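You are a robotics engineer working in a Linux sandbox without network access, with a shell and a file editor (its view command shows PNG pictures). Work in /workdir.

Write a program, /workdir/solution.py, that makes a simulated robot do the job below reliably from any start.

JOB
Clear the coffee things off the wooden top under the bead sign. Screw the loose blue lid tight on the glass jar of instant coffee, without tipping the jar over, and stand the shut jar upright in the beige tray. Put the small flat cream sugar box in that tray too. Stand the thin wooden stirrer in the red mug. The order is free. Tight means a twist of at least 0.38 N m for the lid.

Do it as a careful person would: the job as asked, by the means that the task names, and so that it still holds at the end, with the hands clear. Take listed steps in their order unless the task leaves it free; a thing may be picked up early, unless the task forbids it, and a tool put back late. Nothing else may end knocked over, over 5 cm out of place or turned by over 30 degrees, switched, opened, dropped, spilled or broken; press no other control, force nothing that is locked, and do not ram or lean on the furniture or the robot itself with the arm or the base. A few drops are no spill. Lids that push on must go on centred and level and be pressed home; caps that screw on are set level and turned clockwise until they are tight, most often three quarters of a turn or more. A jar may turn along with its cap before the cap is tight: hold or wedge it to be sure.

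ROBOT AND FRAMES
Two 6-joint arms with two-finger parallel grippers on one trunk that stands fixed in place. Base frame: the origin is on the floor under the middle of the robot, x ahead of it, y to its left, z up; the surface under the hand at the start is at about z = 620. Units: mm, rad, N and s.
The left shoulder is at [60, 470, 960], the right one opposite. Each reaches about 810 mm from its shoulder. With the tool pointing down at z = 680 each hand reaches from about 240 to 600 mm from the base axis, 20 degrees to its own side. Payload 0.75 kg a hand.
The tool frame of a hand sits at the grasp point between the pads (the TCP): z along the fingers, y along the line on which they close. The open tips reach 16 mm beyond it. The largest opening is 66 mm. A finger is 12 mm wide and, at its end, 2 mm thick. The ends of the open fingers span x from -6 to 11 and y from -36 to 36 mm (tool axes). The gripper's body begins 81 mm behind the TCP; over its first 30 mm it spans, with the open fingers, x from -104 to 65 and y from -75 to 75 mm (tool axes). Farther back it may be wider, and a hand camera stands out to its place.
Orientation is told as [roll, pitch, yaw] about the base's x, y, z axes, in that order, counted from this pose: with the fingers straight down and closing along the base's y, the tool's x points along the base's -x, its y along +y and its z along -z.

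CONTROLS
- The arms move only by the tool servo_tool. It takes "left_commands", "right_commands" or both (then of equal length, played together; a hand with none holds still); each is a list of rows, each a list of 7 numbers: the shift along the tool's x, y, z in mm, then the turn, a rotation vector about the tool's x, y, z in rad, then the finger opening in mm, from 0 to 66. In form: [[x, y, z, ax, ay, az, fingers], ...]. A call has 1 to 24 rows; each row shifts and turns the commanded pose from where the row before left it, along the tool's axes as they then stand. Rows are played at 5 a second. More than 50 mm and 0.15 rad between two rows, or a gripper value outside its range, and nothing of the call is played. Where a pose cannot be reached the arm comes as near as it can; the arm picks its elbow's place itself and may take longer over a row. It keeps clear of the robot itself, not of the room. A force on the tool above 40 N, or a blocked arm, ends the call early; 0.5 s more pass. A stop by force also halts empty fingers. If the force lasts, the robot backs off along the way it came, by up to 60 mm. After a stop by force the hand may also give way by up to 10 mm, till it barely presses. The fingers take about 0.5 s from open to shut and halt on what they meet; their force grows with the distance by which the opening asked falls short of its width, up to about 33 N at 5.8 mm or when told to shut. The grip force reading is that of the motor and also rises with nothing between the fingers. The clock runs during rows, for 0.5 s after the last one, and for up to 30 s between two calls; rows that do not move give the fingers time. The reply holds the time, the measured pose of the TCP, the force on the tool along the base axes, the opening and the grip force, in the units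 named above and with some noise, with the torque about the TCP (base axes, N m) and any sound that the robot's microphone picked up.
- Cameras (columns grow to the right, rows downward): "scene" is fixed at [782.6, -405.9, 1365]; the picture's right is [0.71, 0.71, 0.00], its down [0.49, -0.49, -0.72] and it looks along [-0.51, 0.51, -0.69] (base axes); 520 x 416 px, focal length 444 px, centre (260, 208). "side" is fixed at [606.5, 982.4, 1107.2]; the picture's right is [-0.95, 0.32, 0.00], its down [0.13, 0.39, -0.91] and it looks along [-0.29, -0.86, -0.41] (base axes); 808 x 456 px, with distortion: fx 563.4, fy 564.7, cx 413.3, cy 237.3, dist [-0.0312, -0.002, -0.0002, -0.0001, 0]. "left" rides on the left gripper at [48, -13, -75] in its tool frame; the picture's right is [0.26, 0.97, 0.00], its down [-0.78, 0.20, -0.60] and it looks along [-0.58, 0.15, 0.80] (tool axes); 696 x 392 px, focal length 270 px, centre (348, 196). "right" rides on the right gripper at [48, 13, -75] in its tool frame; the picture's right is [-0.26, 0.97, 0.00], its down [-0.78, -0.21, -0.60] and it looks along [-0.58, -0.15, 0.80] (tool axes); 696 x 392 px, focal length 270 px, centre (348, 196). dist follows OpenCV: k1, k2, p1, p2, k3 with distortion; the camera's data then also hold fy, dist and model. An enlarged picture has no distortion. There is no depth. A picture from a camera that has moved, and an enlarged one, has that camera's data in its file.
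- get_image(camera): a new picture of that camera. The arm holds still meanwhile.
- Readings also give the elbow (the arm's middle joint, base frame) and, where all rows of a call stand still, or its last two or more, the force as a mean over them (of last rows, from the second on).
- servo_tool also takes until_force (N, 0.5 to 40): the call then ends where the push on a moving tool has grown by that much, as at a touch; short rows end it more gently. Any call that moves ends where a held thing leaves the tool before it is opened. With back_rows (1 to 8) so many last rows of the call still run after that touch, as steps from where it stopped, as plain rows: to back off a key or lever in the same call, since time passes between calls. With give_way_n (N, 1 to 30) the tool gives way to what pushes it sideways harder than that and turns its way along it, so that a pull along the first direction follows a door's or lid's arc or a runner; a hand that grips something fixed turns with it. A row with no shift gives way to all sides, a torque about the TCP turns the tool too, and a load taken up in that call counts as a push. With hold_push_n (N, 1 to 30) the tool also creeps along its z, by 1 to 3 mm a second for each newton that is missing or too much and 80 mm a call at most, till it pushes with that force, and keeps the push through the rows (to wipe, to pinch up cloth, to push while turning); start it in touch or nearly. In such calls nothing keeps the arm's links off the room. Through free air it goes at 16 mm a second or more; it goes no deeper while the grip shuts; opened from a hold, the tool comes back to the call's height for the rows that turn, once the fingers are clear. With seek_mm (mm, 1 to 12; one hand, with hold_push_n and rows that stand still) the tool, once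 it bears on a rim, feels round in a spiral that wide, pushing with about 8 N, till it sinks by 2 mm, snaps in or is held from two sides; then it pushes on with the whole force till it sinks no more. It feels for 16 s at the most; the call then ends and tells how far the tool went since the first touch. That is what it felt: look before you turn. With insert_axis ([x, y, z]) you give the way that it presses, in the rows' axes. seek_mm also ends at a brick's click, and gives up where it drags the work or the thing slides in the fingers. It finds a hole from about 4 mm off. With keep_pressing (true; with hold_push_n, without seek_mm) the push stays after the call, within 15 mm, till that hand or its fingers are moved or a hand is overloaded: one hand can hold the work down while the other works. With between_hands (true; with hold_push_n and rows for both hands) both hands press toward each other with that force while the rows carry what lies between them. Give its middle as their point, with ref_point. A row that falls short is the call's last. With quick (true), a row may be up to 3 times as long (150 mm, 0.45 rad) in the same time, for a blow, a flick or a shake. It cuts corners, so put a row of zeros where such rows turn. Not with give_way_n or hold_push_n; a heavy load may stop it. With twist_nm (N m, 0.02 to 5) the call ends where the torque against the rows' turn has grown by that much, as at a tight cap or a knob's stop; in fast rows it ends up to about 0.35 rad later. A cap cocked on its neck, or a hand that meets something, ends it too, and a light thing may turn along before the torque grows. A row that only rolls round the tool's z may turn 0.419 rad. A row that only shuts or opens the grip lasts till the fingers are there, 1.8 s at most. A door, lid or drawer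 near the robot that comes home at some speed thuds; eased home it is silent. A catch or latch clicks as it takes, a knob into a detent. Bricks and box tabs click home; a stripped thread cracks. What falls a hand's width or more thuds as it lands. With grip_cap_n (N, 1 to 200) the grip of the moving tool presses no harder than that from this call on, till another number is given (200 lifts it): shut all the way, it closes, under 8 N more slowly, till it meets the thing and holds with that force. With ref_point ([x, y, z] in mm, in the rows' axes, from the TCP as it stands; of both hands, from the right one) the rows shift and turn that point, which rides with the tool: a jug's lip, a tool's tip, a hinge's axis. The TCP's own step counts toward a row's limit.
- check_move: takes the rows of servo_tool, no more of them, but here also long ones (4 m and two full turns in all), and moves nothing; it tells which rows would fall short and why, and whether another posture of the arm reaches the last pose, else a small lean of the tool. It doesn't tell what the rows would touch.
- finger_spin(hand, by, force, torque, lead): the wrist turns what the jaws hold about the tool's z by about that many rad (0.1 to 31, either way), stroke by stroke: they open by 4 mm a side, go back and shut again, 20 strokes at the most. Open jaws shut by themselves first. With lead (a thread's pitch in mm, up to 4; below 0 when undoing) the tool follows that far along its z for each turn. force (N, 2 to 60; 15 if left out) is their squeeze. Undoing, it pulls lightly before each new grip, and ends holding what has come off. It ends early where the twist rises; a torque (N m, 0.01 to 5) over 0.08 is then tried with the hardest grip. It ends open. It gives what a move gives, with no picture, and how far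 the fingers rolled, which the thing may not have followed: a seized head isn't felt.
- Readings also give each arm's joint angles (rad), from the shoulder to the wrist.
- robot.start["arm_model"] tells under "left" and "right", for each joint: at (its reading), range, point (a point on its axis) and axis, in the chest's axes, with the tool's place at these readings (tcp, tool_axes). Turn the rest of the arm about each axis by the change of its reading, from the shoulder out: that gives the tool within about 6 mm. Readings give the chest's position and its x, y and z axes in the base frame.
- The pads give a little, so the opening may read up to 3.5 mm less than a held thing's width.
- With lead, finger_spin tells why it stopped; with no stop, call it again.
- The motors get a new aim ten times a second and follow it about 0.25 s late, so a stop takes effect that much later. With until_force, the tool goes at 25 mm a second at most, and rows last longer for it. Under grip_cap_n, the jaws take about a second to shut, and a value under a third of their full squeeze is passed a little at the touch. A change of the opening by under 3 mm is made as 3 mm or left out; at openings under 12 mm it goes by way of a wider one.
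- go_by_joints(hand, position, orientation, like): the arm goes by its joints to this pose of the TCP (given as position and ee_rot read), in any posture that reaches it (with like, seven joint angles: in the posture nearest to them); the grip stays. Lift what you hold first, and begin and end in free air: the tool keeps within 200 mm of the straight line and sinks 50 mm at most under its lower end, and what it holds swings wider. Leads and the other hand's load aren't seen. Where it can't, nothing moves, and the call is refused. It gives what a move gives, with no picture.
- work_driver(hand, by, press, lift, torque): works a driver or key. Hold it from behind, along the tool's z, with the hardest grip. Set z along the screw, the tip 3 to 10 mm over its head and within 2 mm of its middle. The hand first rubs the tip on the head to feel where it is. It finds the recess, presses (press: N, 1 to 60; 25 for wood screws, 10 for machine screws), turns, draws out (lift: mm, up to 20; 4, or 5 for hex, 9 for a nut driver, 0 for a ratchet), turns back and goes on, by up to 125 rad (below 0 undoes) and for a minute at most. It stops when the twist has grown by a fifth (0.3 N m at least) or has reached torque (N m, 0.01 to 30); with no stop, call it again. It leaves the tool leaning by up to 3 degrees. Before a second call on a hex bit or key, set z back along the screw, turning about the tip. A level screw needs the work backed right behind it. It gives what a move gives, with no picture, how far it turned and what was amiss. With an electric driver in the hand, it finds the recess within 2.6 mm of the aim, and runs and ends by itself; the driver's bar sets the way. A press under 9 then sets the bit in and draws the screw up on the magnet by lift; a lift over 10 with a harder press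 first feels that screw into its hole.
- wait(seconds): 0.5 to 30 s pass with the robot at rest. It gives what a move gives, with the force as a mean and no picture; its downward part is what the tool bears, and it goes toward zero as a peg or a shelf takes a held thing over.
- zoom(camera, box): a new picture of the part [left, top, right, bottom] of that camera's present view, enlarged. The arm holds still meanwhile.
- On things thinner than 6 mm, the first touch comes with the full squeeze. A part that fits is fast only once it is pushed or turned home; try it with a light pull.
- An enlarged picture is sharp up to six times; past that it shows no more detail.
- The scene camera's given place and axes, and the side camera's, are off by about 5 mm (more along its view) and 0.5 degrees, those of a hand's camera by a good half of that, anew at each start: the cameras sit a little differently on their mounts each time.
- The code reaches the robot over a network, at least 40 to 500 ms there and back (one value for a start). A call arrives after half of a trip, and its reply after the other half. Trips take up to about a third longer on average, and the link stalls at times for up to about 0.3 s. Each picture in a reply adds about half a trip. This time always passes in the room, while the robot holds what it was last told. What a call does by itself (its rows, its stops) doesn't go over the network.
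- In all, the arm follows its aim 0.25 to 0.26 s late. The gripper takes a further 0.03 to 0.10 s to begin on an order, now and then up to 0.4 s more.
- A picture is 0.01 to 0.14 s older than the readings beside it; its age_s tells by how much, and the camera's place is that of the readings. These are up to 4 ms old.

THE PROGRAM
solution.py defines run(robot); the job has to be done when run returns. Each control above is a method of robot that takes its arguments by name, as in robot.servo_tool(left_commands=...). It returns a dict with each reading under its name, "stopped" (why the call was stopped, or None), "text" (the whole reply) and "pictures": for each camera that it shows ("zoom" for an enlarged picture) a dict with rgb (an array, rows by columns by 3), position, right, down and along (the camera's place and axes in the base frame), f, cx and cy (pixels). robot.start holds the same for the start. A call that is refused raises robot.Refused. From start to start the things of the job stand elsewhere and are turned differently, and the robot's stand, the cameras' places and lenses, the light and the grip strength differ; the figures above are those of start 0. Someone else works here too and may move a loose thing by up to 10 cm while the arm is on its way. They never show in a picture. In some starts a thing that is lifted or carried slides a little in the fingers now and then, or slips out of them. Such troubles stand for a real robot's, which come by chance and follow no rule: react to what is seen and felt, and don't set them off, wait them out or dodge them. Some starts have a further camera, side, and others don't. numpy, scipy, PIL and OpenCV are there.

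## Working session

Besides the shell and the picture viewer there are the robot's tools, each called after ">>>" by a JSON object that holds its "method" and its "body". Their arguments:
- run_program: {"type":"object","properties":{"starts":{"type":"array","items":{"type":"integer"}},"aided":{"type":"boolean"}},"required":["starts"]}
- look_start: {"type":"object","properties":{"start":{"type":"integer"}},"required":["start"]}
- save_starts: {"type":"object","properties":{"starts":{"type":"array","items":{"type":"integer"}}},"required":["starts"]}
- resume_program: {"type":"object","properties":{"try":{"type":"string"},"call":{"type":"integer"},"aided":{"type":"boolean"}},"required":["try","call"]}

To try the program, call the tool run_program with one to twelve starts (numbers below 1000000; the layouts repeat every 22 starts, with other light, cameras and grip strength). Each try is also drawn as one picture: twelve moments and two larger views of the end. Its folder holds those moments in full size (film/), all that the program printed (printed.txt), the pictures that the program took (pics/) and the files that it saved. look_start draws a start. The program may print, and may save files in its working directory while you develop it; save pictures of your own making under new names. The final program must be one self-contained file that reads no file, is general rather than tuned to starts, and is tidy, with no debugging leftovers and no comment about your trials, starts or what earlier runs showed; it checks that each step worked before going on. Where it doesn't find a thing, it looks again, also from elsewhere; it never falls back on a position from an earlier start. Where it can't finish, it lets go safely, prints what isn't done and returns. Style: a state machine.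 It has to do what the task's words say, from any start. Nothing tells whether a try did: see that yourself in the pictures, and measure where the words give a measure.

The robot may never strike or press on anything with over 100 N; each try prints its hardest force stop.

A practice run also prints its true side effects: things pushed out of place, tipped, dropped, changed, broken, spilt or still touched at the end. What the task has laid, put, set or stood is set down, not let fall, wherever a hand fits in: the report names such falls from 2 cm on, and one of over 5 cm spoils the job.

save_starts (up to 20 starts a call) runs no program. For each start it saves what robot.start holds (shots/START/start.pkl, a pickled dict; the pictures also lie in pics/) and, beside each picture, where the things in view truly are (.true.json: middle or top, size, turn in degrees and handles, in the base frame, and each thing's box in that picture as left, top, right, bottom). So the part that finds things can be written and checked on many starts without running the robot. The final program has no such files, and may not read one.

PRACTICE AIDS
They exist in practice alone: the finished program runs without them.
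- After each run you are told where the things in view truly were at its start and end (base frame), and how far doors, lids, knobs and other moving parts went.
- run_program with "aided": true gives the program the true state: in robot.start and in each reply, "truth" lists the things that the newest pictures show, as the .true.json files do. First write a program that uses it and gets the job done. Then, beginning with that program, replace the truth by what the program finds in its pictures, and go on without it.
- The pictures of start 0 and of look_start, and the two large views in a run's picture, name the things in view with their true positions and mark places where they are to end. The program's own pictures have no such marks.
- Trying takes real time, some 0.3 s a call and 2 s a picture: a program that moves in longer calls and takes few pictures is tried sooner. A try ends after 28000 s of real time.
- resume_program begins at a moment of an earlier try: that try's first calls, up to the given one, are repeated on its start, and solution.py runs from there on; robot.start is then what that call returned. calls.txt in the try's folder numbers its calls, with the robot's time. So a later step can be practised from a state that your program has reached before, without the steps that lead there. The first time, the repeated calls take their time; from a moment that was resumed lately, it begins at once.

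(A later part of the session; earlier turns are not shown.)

```bash
cd /workdir && cat src/40_plans.py
```

```text
# ------------------------------------------------------------------------------------------------------- plans

HIGH = 880.0                        # above this height the hands are clear of all things
MARGINS = (24.0, 12.0, 10.0, 4.0)   # clearances to plan with, the safest first; the last two allow high lifts
LEANS = (0.0, 0.2, 0.35, 0.5, 0.6, 0.7, 0.85, 1.0)
LIFTS = ((18, 34, 58, 85), (120, 190, 260))
SWINGS = sorted(np.arange(-7, 8) * 0.38, key=abs)
FURNITURE = [Thing("robot's bench", (140, 700), 0.0, 212.0, x=38), Thing("drawers", (100, 900), 0.0, 275.0, x=875),
             Thing("coffee machine", (150, 150), 0.0, 285.0, x=710, y=-530)]
SPOTS = np.mgrid[305:530:15, -40:330:15].reshape(2, -1).T        # where things may be put down for a while

# Balls that cover the hand, as x, y, z and radius in the tool's axes; for a finger, y counts from its pad.
PALM = np.array([[0, y, -98, 18] for y in (-58, -30, 0, 30, 58)]
                + [[50, -10, -85, 18], [50, 10, -85, 18], [28, 0, -108, 22], [-45, 0, -106, 25], [-82, 0, -108, 26],
                   [0, 0, -140, 42], [0, 0, -200, 40]], float)
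FINGER = np.array([[0, 2, 11, 5], [0, 4, -4, 10], [0, 6, -28, 16], [0, 8, -58, 21]], float)


def way_in(chain, thing, stance):
    """The stances that lead to a grasp: from high up to two close views, and on to the thing.

    Round things nearly fill the open fingers, which therefore come down beside them and slide over them.
    """
    beside = shifted(stance, -22 * chain.forward_of(stance))
    view = shifted(beside, -85 * chain.pose_of(stance)[1][:, 2])
    gate = raised(view, max(0.0, HIGH - view[2]))
    if thing.is_round:
        return [gate, view, raised(beside, 32), beside, stance]
    return [gate, view, raised(stance, 25), raised(stance, 18), stance]


def way_to_wedge(chain, jar):
    """The stances in which the nearly level fingers come in astride the jar's neck, just above its shoulder."""
    stance = np.array([jar.x, jar.y, jar.foot, 1.35, 0.0])
    return [shifted(stance, UP * height - short * chain.forward_of(stance))
            for short, height in ((135, 250), (80, 200), (50, 141), (0, 141))]


def middle_grasps(thing, leans=LEANS):
    return [np.array([thing.x, thing.y, thing.foot + thing.grip.height, lean, swing])
            for lean in leans for swing in SWINGS]


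def box_grasps(chain, box, by_edge=False):
    """Stances for the box, the best first.  Far off it may be taken askew, by its near part or across its length."""
    ranked = set()
    turns = ((0, 0, 0), (0, 0.28, 0.4), (0, 0.52, 0.9), (1, 0, 1.2), (1, 0.12, 1.8), (0, 0.68, 2.0))
    for (across, askew, cost), sign, end, lean in itertools.product(turns, (1, -1), (0, np.pi), LEANS):
        facing = box.yaw + across * np.pi / 2 + end
        for short in (0, 11, box.half[across] - 2) if by_edge else (0, 11):
            pinch = box.base + UP * box.grip.height - short * heading(facing)
            swing = wrap(facing + sign * askew - chain.azimuth(pinch))
            ranked.add((cost + lean + (short / 18) ** 2, *pinch, lean, swing))
    return np.array(sorted(ranked))[:, 1:]


def tippings(chain, lid):
    """Stances for a fallen lid, each with the lean to which the hand has to tip it for it to roll upright."""
    if not lid.tilt:
        return [(stance, after) for lean, after in ((1.0, 0.0), (0.0, 1.0)) for stance in middle_grasps(lid, [lean])]
    pinch = lid.top - lid.grip.height * lid.axes[:, 2]
    return [(np.array([*pinch, lean, wrap(lid.yaw + end - chain.azimuth(pinch))]), lean + tipping)
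            for lean in LEANS for end, tipping in ((0, 0.35), (np.pi, -0.35)) if -0.2 < lean + tipping < 1.1]


@dataclass
class Transfer:
    """A plan to take a thing in one stance, lift it, and leave it in another stance."""
    arm: Arm
    thing: Thing
    pick: np.ndarray
    lift: float
    place: np.ndarray
    target: Thing

    def legs(self):
        """The ways on which the thing is carried.  From one to the next, high up, the arm goes by its joints."""
        level = self.pick[2] + self.lift
        up, down = [self.pick, raised(self.pick, self.lift)], [raised(self.place, level - self.place[2]), self.place]
        return [up, down] if level > HIGH else [up + down]


class Rolling(Transfer):
    """A plan to take the fallen lid, tip it with the hand and roll it on over its edge, till it is upright."""

    def roll(self):
        """The stances in which the lid, swivelling between the pads, rolls on the table to its place."""
        tipping, pinch = self.place[3] - self.pick[3], self.thing.grip.height
        way = -np.sign(tipping) * self.arm.chain.forward_of(self.place)
        stances = []
        for angle in np.linspace(self.thing.tilt + abs(tipping), 2.9, 14):
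            corner, depth = (0, pinch) if angle < np.pi / 2 else (LID.height, pinch - LID.height)
            ahead, up = rot_z(-angle)[:2, :2] @ [-LID.radius, depth]
            pads = at_height(self.place, self.target.foot + up) + (ahead + corner - 42) * way
            swing = self.place[4] + self.arm.chain.azimuth(self.place) - self.arm.chain.azimuth(pads)
            stances.append(np.array([*pads, self.place[3], swing]))
        return stances

    def legs(self):
        roll = self.roll()
        return [[self.pick, raised(self.pick, self.lift), raised(roll[0], self.pick[2] + self.lift - roll[0][2]),
                 roll[0], roll[-1]]]


@dataclass
class Capping:
    """A plan to take the lid in this stance and screw it on the jar."""
    pick: np.ndarray


@dataclass
class Tightening:
    """A plan to take the lid on the jar in this stance, wedge the jar and turn the lid tight."""
    pick: np.ndarray


class Room:
    """The things that are in the way, and the moves that clear them by a margin."""

    def __init__(self, things, margin):
        self.things, self.margin = list(things), margin

    def without(self, *things):
        return Room([other for other in self.things if other.name not in {thing.name for thing in things}], self.margin)

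    def changed(self, thing):
        return Room([*self.without(thing).things, thing], self.margin)

    def sideways(self, points):
        """For each thing: how far points lie beside it, and the height of its top."""
        return ((thing.beside(points), thing.top[2] + thing.radius * np.sin(thing.tilt))
                for thing in self.things + FURNITURE)

    def has_space(self, thing):
        """Whether a thing can stand at its place, which is in the tray if its foot is."""
        in_tray = any(other.name == TRAY.name and other.outside(thing.base) < 0 for other in self.things)
        return (in_tray == (thing.foot == TRAY_FLOOR)
                and all(out > thing.size + self.margin for out, _ in self.without(thing).sideways(thing.base)))

    def admits(self, arm, stances, opening=OPEN):
        """Whether the arm can pass through these stances."""
        path, q = [], np.zeros(6)
        for stance in between(stances, 30):
            pose = arm.chain.pose_of(stance)
            q = arm.chain.inverse(pose, q)
            if not arm.chain.allows(pose, q, self.margin / 2):
                return False
            path.append((pose, q))
        fingers = FINGER + [0, opening / 2, 0, 0]
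        hand = np.vstack([PALM, fingers, fingers * [1, -1, 1, 1]])
        balls = []
        for (position, axes), q in path:
            elbow, wrist = arm.chain.links(q)[1][2:4]
            balls.append(np.vstack([position + hand[:, :3] @ axes.T, wrist + np.outer([0.2, 0.45], elbow - wrist)]))
        balls, radii = np.array(balls), np.r_[hand[:, 3], 38, 38]
        return all((np.hypot(out, np.maximum(balls[..., 2] - top, 0)) > radii + self.margin).all()
                   for out, top in self.sideways(balls))

    def can_grasp(self, arm, thing, stance):
        way = way_in(arm.chain, thing, stance)
        return all(self.without(thing).admits(arm, part, thing.grip.opening) for part in (way[-1:], way))

    def grasps(self, arm, thing, lean):
        """The stances with this lean in which the arm can take or leave a thing by its middle."""
        return (stance for stance in middle_grasps(thing, [lean]) if self.can_grasp(arm, thing, stance))

    def least_lift(self, thing, end):
        """By how much a thing has to be lifted to clear what lies on the straight way to end."""
        crossed = [top for out, top in self.without(thing).sideways(np.linspace(thing.base, end[:3], 60))
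                   if out.min() < thing.size + max(self.margin, 10)]
        return max([thing.foot, *crossed]) - thing.foot + 12

    def can_do(self, plan):
        first, *others = plan.legs()
        return all(self.without(plan.thing).admits(plan.arm, leg, plan.thing.grip.opening)
                   for leg in [way_in(plan.arm.chain, plan.thing, plan.pick) + first, *others])

    def transfer(self, arm, thing, stances, targets):
        """A plan that takes a thing in the first possible of the stances to the first possible target, or None.

        Low ways come first, so that what slips out does not fall far.
        """
        picks = {}
        for stance in stances:
            if len(picks.get(stance[3], ())) < 2 and self.can_grasp(arm, thing, stance):
                picks.setdefault(stance[3], []).append(stance)
        leans = sorted(picks, key=lambda lean: arm.chain.strain(picks[lean][0])) if thing.is_round else picks
        for lifts, lean, target in itertools.product(LIFTS if self.margin < MARGINS[1] else LIFTS[:1], leans, targets):
            enough = [lift for lift in lifts if lift >= self.least_lift(thing, target.base)]
            places = self.grasps(arm, target, lean) if enough else ()
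            for lift, place, pick in itertools.product(enough, places, picks[lean]):
                plan = Transfer(arm, thing, pick, lift, place, target)
                if self.can_do(plan):
                    return plan
        return None

    def spots(self, thing, near):
        """The thing at each free spot of the table, the closest to near first."""
        placed = (thing.at(point, foot=TABLE) for point in sorted(SPOTS, key=lambda point: apart(point, near)))
        return [other for other in placed if self.has_space(other)]

    def spots_in(self, tray, thing, side):
        """The thing at each free spot in the tray, beginning at the end that lies toward side."""
        best = tray.base + 58 * heading(tray.yaw) * np.sign(heading(tray.yaw) @ side)
        points = tray.base + np.mgrid[-84:85:14, -42:43:14, 0:1].reshape(3, -1).T @ rot_z(tray.yaw).T
        placed = (thing.at(point, foot=TRAY_FLOOR) for point in sorted(points, key=lambda point: apart(point, best)))
        return [other for other in placed if self.has_space(other)]


class Planner:
    """Chooses how to do each part of the job, from where the things are.  Each choice is None if there is no way."""
    BENCH = (365.0, 95.0)               # about here both hands can best work on the jar
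    YARD = (320.0, -40.0)               # and here the right hand can best roll the lid over

    def __init__(self, link, things, margin):
        self.left, self.right = link.arms
        self.things, self.room = things, Room(things.values(), margin)

    def is_handy(self, thing):
        """Whether the upright left hand has room to work above a thing."""
        return apart(thing.base, self.left.chain.shoulder) < 545 - self.room.margin / 2

    def box_to_tray(self):
        box = self.things[BOX.name]
        spots = self.room.spots_in(self.things[TRAY.name], box, heading(-np.pi / 3))
        return self.room.transfer(self.left, box, box_grasps(self.left.chain, box), spots)

    def box_relay(self):
        """Brings the box, if need be by its very edge, to where the left hand can take it with ease."""
        box = self.things[BOX.name]
        spots = [replace(spot, radius=box.radius) for spot in self.room.spots(replace(box, radius=16), self.BENCH)
                 if self.is_handy(spot) and apart(box.base, self.BENCH) > apart(spot.base, self.BENCH) + 25]
        plans = (self.room.transfer(arm, box, box_grasps(arm.chain, box, by_edge), spots)
                 for by_edge in (False, True) for arm in (self.left, self.right))
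        return next(filter(None, plans), None)

    def suits_capping(self, jar, margin):
        """Whether the left hand can turn a lid on the jar at this place while the right one wedges it."""
        way = way_to_wedge(self.right.chain, jar)
        shoulder_angle = self.right.chain.inverse(self.right.chain.pose_of(way[-1]))[1]
        return (jar.foot == TABLE and apart(jar.base, self.left.chain.shoulder) < 540 - margin
                and shoulder_angle < 1.11 - margin / 800
                and Room(self.room.things, margin).without(JAR, LID).admits(self.right, way))

    def lid_grasp(self, room=None, lid=None):
        """The stance in which the left hand takes the lid upright."""
        lid, room = lid or self.things[LID.name], room or self.room
        return next((room.without(JAR) if lid.foot > TRAY_FLOOR else room).grasps(self.left, lid, 0.0), None)

    def lid_relay(self, room=None):
        """Brings the lid to where the left hand can take it upright."""
        lid, room = self.things[LID.name], room or self.room
        spots = [spot for spot in room.spots(lid, lid.base) if self.is_handy(spot)
                 and apart(spot.base, lid.base) > 10 and self.lid_grasp(room, spot) is not None]
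        plans = [room.transfer(arm, lid, middle_grasps(lid), spots) for arm in (self.left, self.right)]
        return min(filter(None, plans), key=lambda plan: plan.lift / 100 + plan.pick[3], default=None)

    def lid_over(self):
        """Rolls the fallen lid upright, or else brings it nearer to where the right hand has room for that."""
        lid = self.things.get(UPTURNED_LID.name) or self.things[LID_ON_EDGE.name]
        spots = [LID.at(spot.base) for spot in self.room.spots(replace(lid, radius=45), lid.base)]
        room = self.room.without(lid)
        for arm, (pick, lean) in ((arm, way) for arm in (self.right, self.left) for way in tippings(arm.chain, lid)):
            for spot in spots[::3] if room.can_grasp(arm, lid, pick) else ():
                lift = max(40, self.room.least_lift(lid, spot.base) + 25)
                for place in room.grasps(arm, spot, lean) if lift < 100 else ():
                    plan = Rolling(arm, lid, pick, lift, place, spot)
                    if room.can_do(plan):
                        return plan
        spots = [spot for spot in self.room.spots(lid, self.YARD)
                 if not lid.tilt and apart(spot.base, self.YARD) < apart(lid.base, self.YARD) - 25]
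        plans = (self.room.transfer(arm, lid, middle_grasps(lid), spots) for arm in (self.right, self.left))
        return next(filter(None, plans), None)

    def jar_shift(self):
        """Brings the jar to where it can be capped and does not block the lid."""
        jar = self.things[JAR.name]
        spots = [spot for spot in self.room.spots(jar, self.BENCH) if self.suits_capping(spot, self.room.margin)]
        arms = sorted((self.left, self.right), key=lambda arm: apart(jar.base, arm.chain.shoulder))
        for spot in spots:
            plan = next(filter(None, (self.room.transfer(arm, jar, middle_grasps(jar), [spot]) for arm in arms)), None)
            room = self.room.changed(spot)
            if plan and (LID.name not in self.things or self.lid_grasp(room) is not None or self.lid_relay(room)):
                return plan
        return None

    def lid_to_jar(self):
        """The next step toward a tight lid."""
        jar = self.things[JAR.name]
        if not self.suits_capping(jar, self.room.margin / 2 - 3):
            return self.jar_shift()
        if LID.name not in self.things:
            swing = self.right.chain.azimuth(jar.base) - self.left.chain.azimuth(jar.base) - 0.65
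            return Tightening(np.array([jar.x, jar.y, jar.foot + jar.grip.height, 0.0, swing]))
        pick = self.lid_grasp()
        return Capping(pick) if pick is not None else self.lid_relay() or self.jar_shift()

    def jar_to_tray(self):
        """Holds the jar deep, so that its lid stays between the fingers should it slide down on the tray's wall."""
        jar = replace(self.things[JAR.name], grip=replace(SHUT_JAR.grip, height=143))
        spots = self.room.spots_in(self.things[TRAY.name], jar, heading(2 * np.pi / 3))
        return self.room.transfer(self.left, jar, middle_grasps(jar), spots)

    def jar_upright(self):
        """Lifts the fallen jar by its lid, so that it swings upright between the pads, and stands it close by."""
        jar, body, room = self.things[JAR.name], self.things[FALLEN_BODY.name], self.room.without(FALLEN_BODY)
        spots = room.spots_in(self.things[TRAY.name], SHUT_JAR, UP) + room.spots(SHUT_JAR, body.base)
        spots.sort(key=lambda spot: apart(spot.base, body.base))
        pinch = (jar.base + jar.top) / 2
        for lean, arm, facing in itertools.product(LEANS[:6], (self.left, self.right), (jar.yaw + np.pi, jar.yaw)):
            pick = np.array([*pinch, lean, wrap(facing - arm.chain.azimuth(pinch))])
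            if not room.without(TRAY).can_grasp(arm, jar, pick):
                continue
            for spot in spots[:20]:
                for place in room.grasps(arm, spot, lean):
                    plan = Transfer(arm, jar, pick, 840 - pinch[2], place, spot)
                    if room.without(TRAY).can_do(plan):
                        return plan
        return None

    def stirrer_to_mug(self):
        """Takes the stirrer by one end and tips the hand till the other end hangs into the mug."""
        stirrer, mug = self.things[STIRRER.name], self.things[MUG.name]
        for tipping, arm, lean, end in itertools.product((1.45, 1.3, 1.15), (self.right, self.left),
                                                         (-0.35, -0.15, 0.0, 0.2), (0, np.pi)):
            pinch = stirrer.base + 52 * heading(stirrer.yaw + end) + UP * stirrer.grip.height
            pick = np.array([*pinch, lean, wrap(stirrer.yaw + end - arm.chain.azimuth(pinch))])
            for swing in SWINGS if self.room.can_grasp(arm, stirrer, pick) else ():
                place = np.array([mug.x, mug.y, MUG_FLOOR + 4 + 117 * np.sin(tipping), lean + tipping, swing])
                place = shifted(place, 72 * np.cos(tipping) * arm.chain.forward_of(place))
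                plan = Transfer(arm, stirrer, pick, 300, place, stirrer.at(mug.base, foot=MUG_FLOOR))
                if self.room.can_do(plan):
                    return plan
        return None
```

```bash
cd /workdir && cat src/50_skills.py src/60_job.py
```

```text
# ------------------------------------------------------------------------------------------------------ skills

REST = {"left": np.array([300, 400, 960, 0.45, -0.97]), "right": np.array([330, -330, 960, 0.45, 0.85])}
TIGHT = 0.58                        # N m; the twist to reach, well over the 0.38 asked for


def taken_along(chain, stance, before, after):
    """The stance for a thing that stands a little differently than was thought."""
    turn = after.yaw - before.yaw
    pads = after.base + rot_z(turn) @ (stance[:3] - before.base)
    return np.array([*pads, stance[3], stance[4] + turn + chain.azimuth(stance) - chain.azimuth(pads)])


def turned(pose, centre, angle):
    """A pose after a turn about the upright through centre."""
    return centre + rot_z(angle) @ (pose[0] - centre), rot_z(angle) @ pose[1]


class Hands:
    """What the hands can do with the things as these were last seen.  A skill that fails raises Setback."""

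    def __init__(self, link):
        self.link, self.things = link, {}
        self.left, self.right = link.arms
        self.borne = None               # the plan that would put back what a hand has lifted

    def watch(self, *held):
        """Makes sure that the bigger things still stand where they were seen."""
        shots = [arm.shoot() for arm in self.link.arms]
        for name in {JAR.name, MUG.name, TRAY.name} - {thing.name for thing in held}:
            print("   watch", name, np.round(shares(is_wood, shots, core(self.things[name], np.array([0.2, 0.8]) * min(self.things[name].height, 95), 9)), 2), end="")  # DEV
            if has_gone(self.things[name], shots):
                raise Setback(f"the {name} has been moved")

    @staticmethod
    def look_at(thing, shots, span, ways=None):
        quality, seen = refine(thing, shots, span, ways)
        print(f"   look {thing.name} q {quality:.2f} d {(seen.base - thing.base).round(1)} yaw {seen.yaw - thing.yaw:.3f}")  # DEV
        if quality < (0.28 if thing.look.line else 0.4):
            raise Setback(f"the {thing.name} is not where it was expected")
        return seen

    @staticmethod
    def holds(arm, thing):
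        return thing.grip.widths[0] < arm.width() < thing.grip.widths[1]

    def take(self, arm, thing, stance):
        """Grasps a thing after a close look at it; gives the thing as seen and the stance as taken."""
        gate, view = way_in(arm.chain, thing, stance)[:2]
        arm.opening = thing.grip.opening
        arm.go(gate)
        self.watch()
        arm.move(view, rest=1)
        seen = self.look_at(thing, [arm.shoot()], 12)
        stance = taken_along(arm.chain, stance, thing, seen)
        hover, entry = way_in(arm.chain, seen, stance)[2:4]
        arm.move(hover, step=20, rest=1)
        if abs((self.look_at(seen, [arm.shoot()], 8).base - seen.base) @ arm.pose()[1][:, 1]) > 4:
            raise Setback(f"the {thing.name} has been moved")
        arm.move(entry, step=12)
        arm.settle(arm.chain.pose_of(entry))
        arm.move(stance, step=5, free=False)
        print("   at grasp", (arm.stance() - stance).round(2), arm.reading("force"))  # DEV
        arm.grip(0, thing.grip.force)
        print("   width", arm.width(), arm.reading("grip_force"))  # DEV
        if not self.holds(arm, thing):
            raise Setback(f"the fingers missed the {thing.name}")
        return seen, stance

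    def lift(self, arm, thing, level):
        """Lifts what the hand holds, and pulls harder as long as friction keeps it below that level."""
        arm.load = -thing.grip.weight
        goal = raised(arm.stance(), level - arm.stance()[2])
        arm.move(goal, step=8 if thing.grip.weight else 25)
        for _ in range(4):
            short = level - arm.stance()[2]
            if short > 4:
                arm.press([arm.chain.pose_of(goal)] * 2, arm.load - min(short / 2, 4))
        print("   lifted", (arm.stance() - goal).round(1), arm.load, arm.reading("force"))  # DEV
        if not self.holds(arm, thing):
            raise Setback(f"the {thing.name} slipped out of the fingers")
        if level - arm.stance()[2] > 10:
            raise Setback(f"the {thing.name} could not be lifted")

    def bring(self, plan):
        """Lifts what the hand holds and takes it to above its place."""
        level = plan.pick[2] + plan.lift
        self.lift(plan.arm, plan.thing, level)
        above = raised(plan.place, level - plan.place[2])
        if level > HIGH:
            plan.arm.go(above)
        else:
            plan.arm.move(above, step=20)
        if not self.holds(plan.arm, plan.thing):
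            raise Setback(f"the {plan.thing.name} slipped out of the fingers")

    def set_down(self, arm, thing, stance):
        arm.load = -thing.grip.weight
        arm.move(raised(stance, 10), step=18)
        arm.settle(arm.chain.pose_of(raised(stance, 10)), tolerance=2.5, tries=2)
        arm.load = 0.0
        arm.move(raised(stance, 1 if thing.height < 20 else -1), step=3, rest=1, free=False)
        print("   set down", (arm.stance() - stance).round(2), arm.reading("force"))  # DEV

    @staticmethod
    def back_off(arm):
        """Lets go and draws the hand back along its fingers.

        The loose lid nearly fills the open fingers, which therefore slide off it first.  What jams in them even so
        and comes along is set down anew.
        """
        stance = arm.stance()
        snug = arm.width() > LID.grip.widths[0] and arm.opening == 0 and stance[2] < TRAY_FLOOR + 40
        for slide in (22 * snug, -22, 22, -22):
            beside = shifted(stance, UP * abs(slide) / 7 - slide * arm.chain.forward_of(stance))
            arm.grip(min(arm.width() + 12, OPEN))
            arm.move(beside, shifted(beside, -45 * arm.pose()[1][:, 2]), step=10, free=False)
            if arm.grip(min(arm.opening, 50)) < 55:
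                return
            print("   JAMMED")  # DEV
            arm.grip(0)
            arm.move(raised(stance, 8), stance, step=6, rest=1, free=False)
        raise Setback("the fingers do not come free")

    def withdraw(self, arm):
        """Lets go, lifts the hand and sends it to its rest."""
        arm.load = 0.0
        if arm.stance()[2] < HIGH - 10:
            self.back_off(arm)
            arm.move(raised(arm.stance(), max(0.0, HIGH - arm.stance()[2])))
        arm.go(REST[arm.side])
        if arm.opening < OPEN:
            arm.grip(OPEN)

    def transfer(self, plan):
        seen, pick = self.take(plan.arm, plan.thing, plan.pick)
        self.borne = plan if seen.tilt else Transfer(plan.arm, seen, pick, plan.lift, pick, seen)
        self.bring(plan)
        self.watch(plan.thing)
        if isinstance(plan, Rolling):
            self.borne = None
            self.roll(plan.arm, plan.roll())
        else:
            self.set_down(plan.arm, plan.thing, plan.place)
            self.watch(plan.thing)
            self.borne = None
        self.withdraw(plan.arm)

    def let_go(self):
        """Puts back what is still held, and brings both hands to rest."""
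        plan, self.borne = self.borne, None
        if plan:
            plan.arm.grip(0, plan.thing.grip.force)
        if plan and self.holds(plan.arm, plan.thing):
            self.bring(plan)
            self.set_down(plan.arm, plan.thing, plan.place)
        for arm in (self.right, self.left):
            self.withdraw(arm)

    # The lid

    @staticmethod
    def roll(arm, stances):
        """Presses the tipped lid lightly on the table and rolls it over."""
        arm.move(raised(stances[0], 8), step=15)
        arm.settle(arm.chain.pose_of(raised(stances[0], 8)), tolerance=1.5, tries=3)
        arm.move(*(raised(stance, -5) for stance in stances), step=4, rest=2, free=False)

    def cap(self, plan):
        """Takes the lid, hooks it over the jar's rim and runs it down the thread."""
        arm, jar, lid = self.left, self.things[JAR.name], self.things[LID.name]
        jar = self.measure_jar(arm, jar) if lid.foot <= TRAY_FLOOR else jar
        lid, pick = self.take(arm, lid, plan.pick)
        self.borne = Transfer(arm, lid, pick, 830 - pick[2], pick, lid)
        self.lift(arm, lid, 830)
        arm.move(np.array([jar.x, jar.y, 830, 0, 2.65]), step=25, rest=1)
        self.watch()
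        hold = self.measure_hold(arm)
        self.hook(arm, jar, hold)
        self.watch()
        self.borne = None
        self.run_down(arm, hold)
        self.withdraw(arm)

    def measure_jar(self, arm, jar):
        """The jar as close looks at its rim from two sides show it."""
        shots = []
        for swing in (0.0, 1.6):
            view = np.array([jar.x, jar.y, HIGH, 0, swing])
            arm.go(shifted(view, -22 * arm.chain.forward_of(view)))
            shots.append(arm.shoot())
        return self.look_at(jar, shots, 12)

    def measure_hold(self, arm):
        """The middle of the held lid's mouth, in the tool's axes."""
        shot = arm.shoot()
        position, axes = arm.pose()
        mouth = position + (PAD + LID.grip.height) * axes[:, 2]
        lid = LID.at(mouth, foot=mouth[2])
        lid = self.look_at(lid, [shot], 9, in_space(lid, shot))
        print("   hold", (axes.T @ (lid.base - position)).round(1))  # DEV
        if np.linalg.norm(lid.base - mouth) > 7:
            raise Setback("the lid has slid in the fingers")
        return axes.T @ (lid.base - position)

    @staticmethod
    def hook(arm, jar, hold):
        """Dips one edge of the lid beside the rim, draws it against the neck and levels the lid over the neck."""
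        outward = heading(arm.chain.azimuth(jar.base))
        upright = arm.chain.pose_of(arm.stance() * [1, 1, 1, 0, 1])[1]

        def pose(tilt, aside, depth):
            axes = from_rotvec(-tilt * outward) @ upright
            mouth = jar.top + aside * np.cross(UP, outward) + UP * (30 * np.sin(tilt) - depth)
            return mouth - axes @ hold, axes

        arm.line(pose(0.25, 7, -3), step=12)
        arm.settle(pose(0.25, 7, -3))
        dip = [(0.25, 7, depth) for depth in (0, 3, 5)]
        draw = [(0.25, aside, 5) for aside in np.linspace(7, -4, 6)]
        flatten = [(0.25 * (1 - part), -4, 5 + 2 * part) for part in np.linspace(0, 1, 8)]
        arm.follow([pose(*step) for step in dip + draw + flatten], free=False)
        arm.follow([pose(0, *step) for step in ((-2, 8), (0, 10), (0, 13), (0, 16), (0, 19))], rest=1, free=False)
        position, axes = arm.pose()
        depth = jar.top[2] - (position + axes @ hold)[2]
        print("   hooked depth %.1f" % depth, (position - pose(0, 0, 19)[0]).round(1), arm.reading("force"))  # DEV
        if depth < 15:
            raise Setback("the lid did not go over the neck")

    @staticmethod
    def run_down(arm, hold):
        """Presses the lid down and turns it till the jar turns along."""
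        start = arm.pose()
        centre = start[0] + start[1] @ hold
        arm.press([start] * 3, (5, 10, 15))
        print("   pressed", (arm.pose()[0] - start[0]).round(1), arm.reading("force"))  # DEV
        poses = [turned((start[0] - UP * min(3.0, 0.64 * angle), start[1]), centre, -angle)
                 for angle in np.linspace(0.1, 4.7, 40)]
        stopped = arm.press(poses, 15)
        print("   run down", (arm.pose()[0] - poses[-1][0]).round(1), arm.reading("force"), arm.reading("ft_torque"), (arm.joints() - arm.chain.inverse(poses[-1]) - arm.lead).round(3))  # DEV
        if stopped:
            raise Setback(f"the left arm was stopped: {stopped}")
        arm.press([poses[-1]] * 2, (7, 0))

    def tighten(self, plan):
        """Holds the lid, wedges the jar with the other hand and turns the lid till the twist says that it is tight."""
        gate, near, _, _ = way_to_wedge(self.right.chain, self.things[JAR.name])
        self.right.go(gate)
        jar, pick = self.take(self.left, self.things[JAR.name], plan.pick)
        try:
            self.straddle(jar)
            self.twist(jar, pick)
        finally:
            self.left.press([self.left.pose()], 0)
            self.right.load, stance = 0.0, self.right.stance()
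            self.right.move(shifted(stance, -45 * self.right.chain.forward_of(stance)), step=6, free=False)
            self.right.move(near, gate, step=20)
        self.withdraw(self.right)
        self.withdraw(self.left)

    def straddle(self, jar):
        """Brings the right hand's open fingers astride the jar's neck."""
        arm = self.right
        _, near, entry, astride = way_to_wedge(arm.chain, jar)
        forward = arm.chain.forward_of(astride)
        arm.move(near, entry, step=15, rest=1)
        across = np.cross(UP, forward)
        astride = shifted(astride, across * (across @ (self.look_at(jar, [arm.shoot()], 6, SHIFTS).base - jar.base)))
        close = shifted(astride, -30 * forward)
        arm.move(close, step=7)
        arm.settle(arm.chain.pose_of(close))
        arm.move(astride, step=5, free=False)
        print("   astride", (arm.stance() - astride).round(1), arm.reading("force"))  # DEV
        if apart(arm.stance(), astride) > 5:
            raise Setback("the fingers did not get astride the jar")

    def twist(self, jar, pick):
        """Wedges the right hand's fingers down on the jar's shoulder and turns the lid till it has stopped twice."""
        left, right, stops = self.left, self.right, 0
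        while stops < 2:
            if pick[4] - left.stance()[4] > 0.7 + 0.25 * stops:
                raise Setback("the lid is not tight yet")
            start = left.pose()
            turn = [turned(start, jar.base, -0.02 * row) for row in range(1, 11 if stops else 25)]
            stopped = (left.press([start] * 3, (6, 12, 18)) or right.press([right.pose()] * 2, (4, 8))
                       or right.press([right.pose()] * 2, (10, 12), rest=1))
            print("   wedged", right.stance()[2].round(1), right.reading("force"), stopped)  # DEV
            if not stopped and abs(right.stance()[2] - jar.foot - 138) > 7:
                raise Setback("the fingers do not bear on the jar's shoulder")
            stopped = stopped or left.press(turn, 18, twist_nm=TIGHT)
            print("   twist %.3f" % (pick[4] - left.stance()[4]), left.reading("ft_torque"), (stopped or "")[:50])  # DEV
            if stopped and "torque" not in stopped:
                raise Setback(f"tightening was stopped: {stopped}")
            stops = stops + 1 if stopped else 0


# ----------------------------------------------------------------------------------------------- state machine

MAX_DEV = 5  # DEV
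class Job:
    """The state machine.  Each state is a method that returns the next state, or None at the end."""
    TRIES = 12                          # for each kind of step
    SETBACKS = 25                       # in all

    def __init__(self, robot):
        self.link = Link(robot)
        self.hands = Hands(self.link)
        self.things = {}
        self.top = None                 # the cells of the wooden top, known once the arms are calibrated
        self.tight = False
        self.set_down = set()           # the things that were last let go at rest, not in a slip
        self.plan = None
        self.tries = Counter()

    def run(self):
        state = self.calibrate
        while state:
            try:
                state = state()
            except Setback as setback:
                print(f"Setback: {setback}.")
                self.tries[Setback] += 1
                if self.tries[Setback] > MAX_DEV: return  # DEV
                state = self.recover if self.tries[Setback] <= self.SETBACKS else self.give_up

    def photograph(self, views):
        shots = []
        for number, view in enumerate(views):
            for arm in self.link.arms:
                if number == 0:
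                    arm.jump(view_pose(arm, view))
                arm.line(view_pose(arm, view), rest=1)
            shots += [arm.shoot() for arm in self.link.arms]
        return shots

    def recognise(self, shots):
        """Finds the things in the shots and tells whether it found them all."""
        free = self.top.copy()
        tray, mug = locate(TRAY, shots, free), locate(MUG, shots, free)
        found = [tray, mug, mug and find_handle(mug, shots), *self.jar_and_lid(shots, free, tray),
                 locate(BOX, shots, free, tray)]
        if mug and holds_stirrer(mug, shots):
            found.append(STIRRER.at(mug.base, foot=MUG_FLOOR))
        else:
            found.append(tray and locate(STIRRER, shots, free & (tray.outside(GRID) > 35) & (GRID[..., 0] < 715)))
        self.things = self.hands.things = {thing.name: thing for thing in found if thing}
        return all(found)

    def jar_and_lid(self, shots, free, tray):
        """The shut jar, upright or fallen, or else the open jar and its lid."""
        before = free.copy()
        jar = locate(JAR, shots, free, tray)
        lid = jar and find_lid_on(jar, shots)
        if lid and jar.foot + 130 < lid.foot < jar.foot + 149:
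            return [SHUT_JAR.at(lid.base, foot=jar.foot)]
        if self.tight:
            free |= before
            return find_fallen(shots, free, tray)
        return [jar and by_its_rim(jar, shots), lid or find_lid(shots, free, tray)]

    def is_stowed(self, thing, foot):
        return thing.name in self.set_down and thing.name in self.things and self.things[thing.name].foot == foot

    def undone(self):
        """The parts of the job that the last look did not show to be done."""
        parts = {"screw the lid tight": self.tight,
                 "stand the jar in the tray": self.is_stowed(JAR, TRAY_FLOOR),
                 "put the sugar box in the tray": self.is_stowed(BOX, TRAY_FLOOR),
                 "stand the stirrer in the mug": self.is_stowed(STIRRER, MUG_FLOOR)}
        return [part for part, done in parts.items() if not done]

    def choices(self):
        """The kinds of step that are due, each with a margin to plan it with, the most welcome first."""
        things = self.things
        if not {JAR.name, MUG.name, TRAY.name} <= set(things):
            return
        box_due = BOX.name in things and not self.is_stowed(BOX, TRAY_FLOOR)
        shut = things[JAR.name].height == SHUT_JAR.height
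        if things[JAR.name].tilt:
            yield from itertools.product([Planner.jar_upright], MARGINS)
        if {UPTURNED_LID.name, LID_ON_EDGE.name} & set(things):
            yield from itertools.product([Planner.lid_over], MARGINS)
        if box_due:
            yield from itertools.product([Planner.box_to_tray], MARGINS[:2])
        if not (shut and self.tight) and (shut or LID.name in things):
            yield from itertools.product([Planner.lid_to_jar], MARGINS)
        elif shut and not self.is_stowed(JAR, TRAY_FLOOR):
            yield from itertools.product([Planner.jar_to_tray], MARGINS)
        if box_due:
            yield from itertools.product([Planner.box_relay, Planner.box_to_tray], MARGINS)
        if STIRRER.name in things and things[STIRRER.name].foot != MUG_FLOOR:
            yield from itertools.product([Planner.stirrer_to_mug], MARGINS)

    # The states

    def calibrate(self):
        shots = self.photograph(VIEWS)
        for arm in self.link.arms:
            learn_look(arm.eye, [shot for shot in shots if shot.eye is arm.eye])
        if Calibration(self.link.arms, shots).apply() < 0.6:
            raise Setback("the pictures do not fit together")
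        self.top = find_top(shots)
        return self.decide if self.recognise(shots) else self.survey

    def survey(self):
        """Looks at the top again, and from further places as long as a thing is missing."""
        shots = []
        for views in (VIEWS[:4], VIEWS[4:]):
            shots += self.photograph(views)
            if self.recognise(shots):
                break
        return self.decide

    def decide(self):
        for arm in self.link.arms:
            arm.go(REST[arm.side])
        for step, margin in self.choices():
            self.plan = self.tries[step] < self.TRIES and step(Planner(self.link, self.things, margin))
            if self.plan:
                print("STEP", self.link.reply["time_s"], step.__name__, margin, type(self.plan).__name__, self.plan.pick.round(2), *([self.plan.arm.side, self.plan.thing.name, self.plan.lift, self.plan.place.round(2)] if isinstance(self.plan, Transfer) else []))  # DEV
                self.tries[step] += 1
                return {Capping: self.cap, Tightening: self.tighten}.get(type(self.plan), self.transfer)
        return self.finish

    def transfer(self):
        self.set_down.discard(self.plan.thing.name)
        self.hands.transfer(self.plan)
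        self.set_down.add(self.plan.thing.name)
        return self.survey

    def cap(self):
        self.tight = False
        self.hands.cap(self.plan)
        return self.survey

    def tighten(self):
        self.hands.tighten(self.plan)
        self.tight = True
        return self.survey

    def recover(self):
        self.hands.let_go()
        return self.calibrate if self.top is None else self.survey

    def give_up(self):
        with contextlib.suppress(Setback):
            self.hands.let_go()
        return self.finish

    def finish(self):
        undone = self.undone()
        print("Not done: " + "; ".join(undone) + "." if undone else "The job is done.")


def run(robot):
    Job(robot).run()
```

```bash
cd /workdir && cat dev/t_margin.py dev/t_plan.py dev/unrec.py dev/surveys.py dev/build.py; cat /tmp/l; du -sh runs; df -h /workdir | tail -1
```

```text
"""t_margin.py TARGET_RED STEP RUNGLOB..: recognition on recorded surveys, brightened till the wood's red is TARGET_RED (0: as they are)"""
from surveys import *
import glob, io, contextlib, re, collections
target,stride=float(sys.argv[1]),int(sys.argv[2])
runs=[os.path.basename(p) for a in sys.argv[3:] for p in sorted(glob.glob('/workdir/runs/'+a))]
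W=collections.defaultdict(list); F=collections.defaultdict(list); nbad=n=0; B=collections.Counter(); BL=[]; V=os.environ.get('V'); SIDE=os.environ.get('SIDE','left right')
for run in runs:
    with contextlib.redirect_stdout(io.StringIO()): R=Run(run)
    gain={a.eye:(target/a.eye.wood[0] if target and a.side in SIDE else 1) for a in R.link.arms}
    def bright(s):
        s.rgb=np.clip(s.rgb*gain[s.eye],0,255).astype(np.uint8); s.__dict__.pop('tints',None); return s
    for s in R.survey: bright(s)
    for a in R.link.arms: M.learn_look(a.eye,[s for s in R.survey if s.eye is a.eye])
    J=M.Job.__new__(M.Job); J.hands=M.Hands(R.link); J.top=M.find_top(R.survey)
    for g in groups(R)[1::stride]:
        T=R.truth(g[-1]); S=[bright(R.shot(i)) for i in g[:8]]; f=io.StringIO()
        if not all(n in T for n in NAMES.values()) or T['coffee jar'].get('tilt',0)>20: continue
        J.tight=False
        with contextlib.redirect_stdout(f): ok=J.recognise(S)
        bad=[]; n+=1
        for k in KINDS:
            tr=true_thing(k,T); z=T[NAMES[k.name]]['centre'][2]; th=J.things.get(k.name)
            if k is M.LID and 770<z<783:
                if th or 'jar' not in J.things or J.things['jar'].height!=167: bad.append('not shut')
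            elif k is M.STIRRER and z>660:
                if not th or th.foot!=M.MUG_FLOOR: bad.append('not in mug')
            elif not th or M.apart(th.base,tr.base)>16 or (k in (M.BOX,M.JAR) and (th.foot==624)!=(z-k.height/2>622)): bad.append(k.name)
        for m in re.finditer(r'   ([a-z ]+) (\d+) score (\S+) quality (\S+)',f.getvalue()): W[m[1]].append((float(m[3]),float(m[4])))
        if bad or not ok: nbad+=1; B.update(bad); BL.append(f'{run[4:]}:{g[0]}'); V and print(run,g[0],ok,bad,[l.strip() for l in f.getvalue().splitlines() if any(b in l for b in bad)],flush=True)
        elif n%3==0 and os.environ.get('FALSE'):
            free=J.top.copy()
            for t in J.things.values(): free&=t.beside(M.GRID)>6
            for k in (M.STIRRER,M.BOX,M.LID,M.JAR):
                sc,t=M.spot(k,S,free,J.things['tray']) if k is not M.STIRRER else M.spot(k,S,free&(J.things['tray'].outside(M.GRID)>35)&(M.GRID[...,0]<715)); V and sc>.4 and print('false',run,g[0],k.name,round(sc,2),t.base); F[k.name].append((sc,M.refine(t,S,max(8,.6*k.height,k.size/4))[0] if sc>.2 and k is not M.JAR else 0))
print(nbad,'bad of',n,dict(B),' '.join(BL[:12]))
for k,v in W.items(): print(k,len(v),'min',np.min(v,0),'p10',np.percentile(v,10,axis=0).round(2),'false',np.max(F[k],0).round(2) if F[k] else '')
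from survey import *
import truth, types, sys
from test_find import true_thing
link=M.Link(harness.Robot(None,'039_start0'))
def world(s):
    d,T=truth.load(s)
    if 'finished work tray' not in T: T['finished work tray']=dict(centre=[420,350,640],yaw=20)
    W={k.name:true_thing(k,T) for k in (M.LID,M.JAR,M.MUG,M.BOX,M.STIRRER,M.TRAY)}
    m=W['mug']; W['handle']=M.HANDLE.at(m.base+57*M.heading(m.yaw),yaw=m.yaw)
    return W
def show(p): return f'{p.arm.side[0]} {p.thing.name[:3]} l{p.pick[3]:.1f} h{p.lift:.0f}'
def play(W):
    J=M.Job.__new__(M.Job); J.things=W; J.tight=False; J.set_down={"jar","sugar box","stirrer"}; out=[]
    for i in range(12):
        for step,m in J.choices():
            p=step(M.Planner(link,W,m))
            if p: break
        else: break
        if isinstance(p,M.Transfer): out.append(f'{m:.0f} '+show(p)); W[p.thing.name]=p.target
        elif isinstance(p,M.Capping): out.append(f'{m:.0f} cap'); W.pop('lid'); W['jar']=M.SHUT_JAR.at(W['jar'].base)
        else: J.tight=True
    return out,J.undone()
if __name__=='__main__':
  for s in (map(int,sys.argv[1:]) if sys.argv[1:] else range(22)):
    t=time.time(); out,undone=play(world(s))
    print(s,' | '.join(out),undone or '','%.0fs'%(time.time()-t),flush=True)
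"""Rebuilds a run from its pictures alone: calibration, surveys and the close looks that followed them."""
import sys; sys.path.insert(0,'/workdir/dev')
import harness, numpy as np, pickle, os, glob, json, cv2, io, contextlib, dataclasses
np.set_printoptions(precision=2,suppress=True,linewidth=200); cv2.setNumThreads(1)
M=harness.load()
START=pickle.load(open('/workdir/shots/0/start.pkl','rb'))
class Fake:
    start=START
def pic(f,rgb=True):
    d={k:np.array(v) if isinstance(v,list) else v for k,v in json.load(open(f)).items()}
    d['rgb']=cv2.imread(f[:-4]+'png')[...,::-1].copy() if rgb else None; return d
class U:
    def __init__(s,run):
        s.run=run; s.dir=f'/workdir/runs/{run}'; s.link=M.Link(Fake)
        s.files=sorted((int(os.path.basename(f).split('_')[0]),f) for f in glob.glob(s.dir+'/pics/*_left.json')+glob.glob(s.dir+'/pics/*_right.json'))
        s.files=dict(x for x in s.files if x[0]>0); s.ns=list(s.files)
        first=[s.shot(n) for n in s.ns[:16]]
        for arm in s.link.arms: M.learn_look(arm.eye,[x for x in first if x.eye is arm.eye])
        f=s.dir+'/cal.pkl'
        if not os.path.exists(f):
            C=M.Calibration(s.link.arms,first); C.apply(); pickle.dump(C.unknowns,open(f,'wb'))
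        for arm,p in zip(s.link.arms,pickle.load(open(f,'rb')).reshape(2,-1)): arm.chain,arm.eye.error=M.Chain(arm.side,p[:11]),p[11:]
        s.first=first
    def shot(s,n,rgb=True):
        f=s.files[n]; return M.Shot(getattr(s.link,f[:-5].split('_')[-1]).eye,pic(f,rgb))
    def pose(s,n):
        sh=s.shot(n,False); return sh.eye.arm.chain.forward(sh.joints)
    def groups(s):
        out=[]
        for n in s.ns:
            arm=s.shot(n,False).eye.arm; p=s.pose(n)
            d=[np.linalg.norm(p[0]-M.view_pose(arm,v)[0])+100*np.linalg.norm(M.to_rotvec(p[1].T@M.view_pose(arm,v)[1])) for v in M.VIEWS]
            k=int(np.argmin(d))
            if d[k]>45: continue
            if k==0 and arm.side=='left': out.append([])
            if out: out[-1].append(n)
        return [g for g in out if len(g)>=8]
    def job(s):
        J=M.Job(Fake); J.link=s.link; J.hands=M.Hands(s.link); J.top=M.find_top(s.first); return J
    def surveys(s):
        """[(picture numbers, {name:(height,x,y,foot,yaw)})]"""
        f=s.dir+'/surveys.pkl'
        if not os.path.exists(f):
            J=s.job(); out=[]
            for g in s.groups():
                with contextlib.redirect_stdout(io.StringIO()): J.recognise([s.shot(n) for n in g])
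                out.append((g,{k:(t.height,t.x,t.y,t.foot,t.yaw) for k,t in J.things.items()}))
            pickle.dump(out,open(f,'wb'))
        return pickle.load(open(f,'rb'))
    def looks(s,kind):
        """(picture number, thing as surveyed) for the two close looks before each grasp of that kind"""
        S=s.surveys()
        for (g,T),end in zip(S,[g[0] for g,_ in S[1:]]+[1e9]):
            if kind.name not in T: continue
            h,x,y,foot,yaw=T[kind.name]; t=kind.at((x,y),foot=foot,yaw=yaw); got=0
            for n in [n for n in s.ns if g[-1]<n<end][:8]:
                p=s.pose(n)
                if got<2 and p[0][2]<foot+kind.height+125 and np.linalg.norm(p[0]-t.top)<(165 if got==0 else 95) and kind.at((x,y),yaw=yaw).outside(p[0]+p[1][:,2]*((p[0][2]-foot-kind.height/2)/-p[1][2,2]))<35: got+=1; yield n,t
if __name__=='__main__':
    for run in sys.argv[1:]:
        u=U(run); print(run,len(u.surveys()),[n for n,_ in u.looks(M.BOX)],[n for n,_ in u.looks(M.STIRRER)],flush=True)
"""All surveys (groups of 8 or 16 shots at the VIEWS) of recorded runs, with the truth at that time."""
from rec import *
def groups(R):
    out=[]; cur=[]
    for i,(n,kw,r) in enumerate(R.rec):
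        if n!='get_image' or isinstance(r,str): continue
        R.at(i); arm=getattr(R.link,kw['camera']); p=arm.pose()
        d=[np.linalg.norm(p[0]-M.view_pose(arm,v)[0])+100*np.linalg.norm(M.to_rotvec(p[1].T@M.view_pose(arm,v)[1])) for v in M.VIEWS]
        k=int(np.argmin(d))
        if d[k]>40: continue
        if k==0 and kw['camera']=='left':
            cur=[]; out.append(cur)
        cur.append(i)
    return [g for g in out if len(g)>=8]
if __name__=='__main__':
    for run in sys.argv[1:]:
        R=Run(run)
        for g in groups(R):
            T=R.truth(g[-1]); R.at(g[0])
            print(run,g[0],len(g),R.link.reply['time_s'],' '.join(f"{n.split()[-1]}{np.round(t['centre']).astype(int).tolist()}".replace(' ','') for n,t in T.items() if n in NAMES.values()))
"""Writes the self-contained solution.py (build.py) or the recording wrapper (build.py dev)."""
import sys, harness, re
if sys.argv[1:]: src="import sys; sys.path.insert(0,'/workdir/dev')\nimport harness\ndef run(robot):\n    harness.main(robot)\n"
else:
    src=''.join(l for l in harness.build().splitlines(True) if not l.rstrip().endswith('# DEV'))
    compile(src,'solution.py','exec')
    for i,l in enumerate(src.splitlines(),1):
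        if len(l)>120: print('long',i,l)
open('/workdir/solution.py','w').write(src); print(len(src.splitlines()),'lines')
048_start12
048_start13
048_start14
048_start16
048_start17
048_start18
048_start19
048_start2
048_start20
048_start21
050_start44
050_start45
050_start47
050_start48
050_start49
050_start50
050_start51
050_start52
050_start53
050_start54
050_start55
050_start59
4.7G	runs
/dev/vda        252G  6.4G   75G   8% /
```

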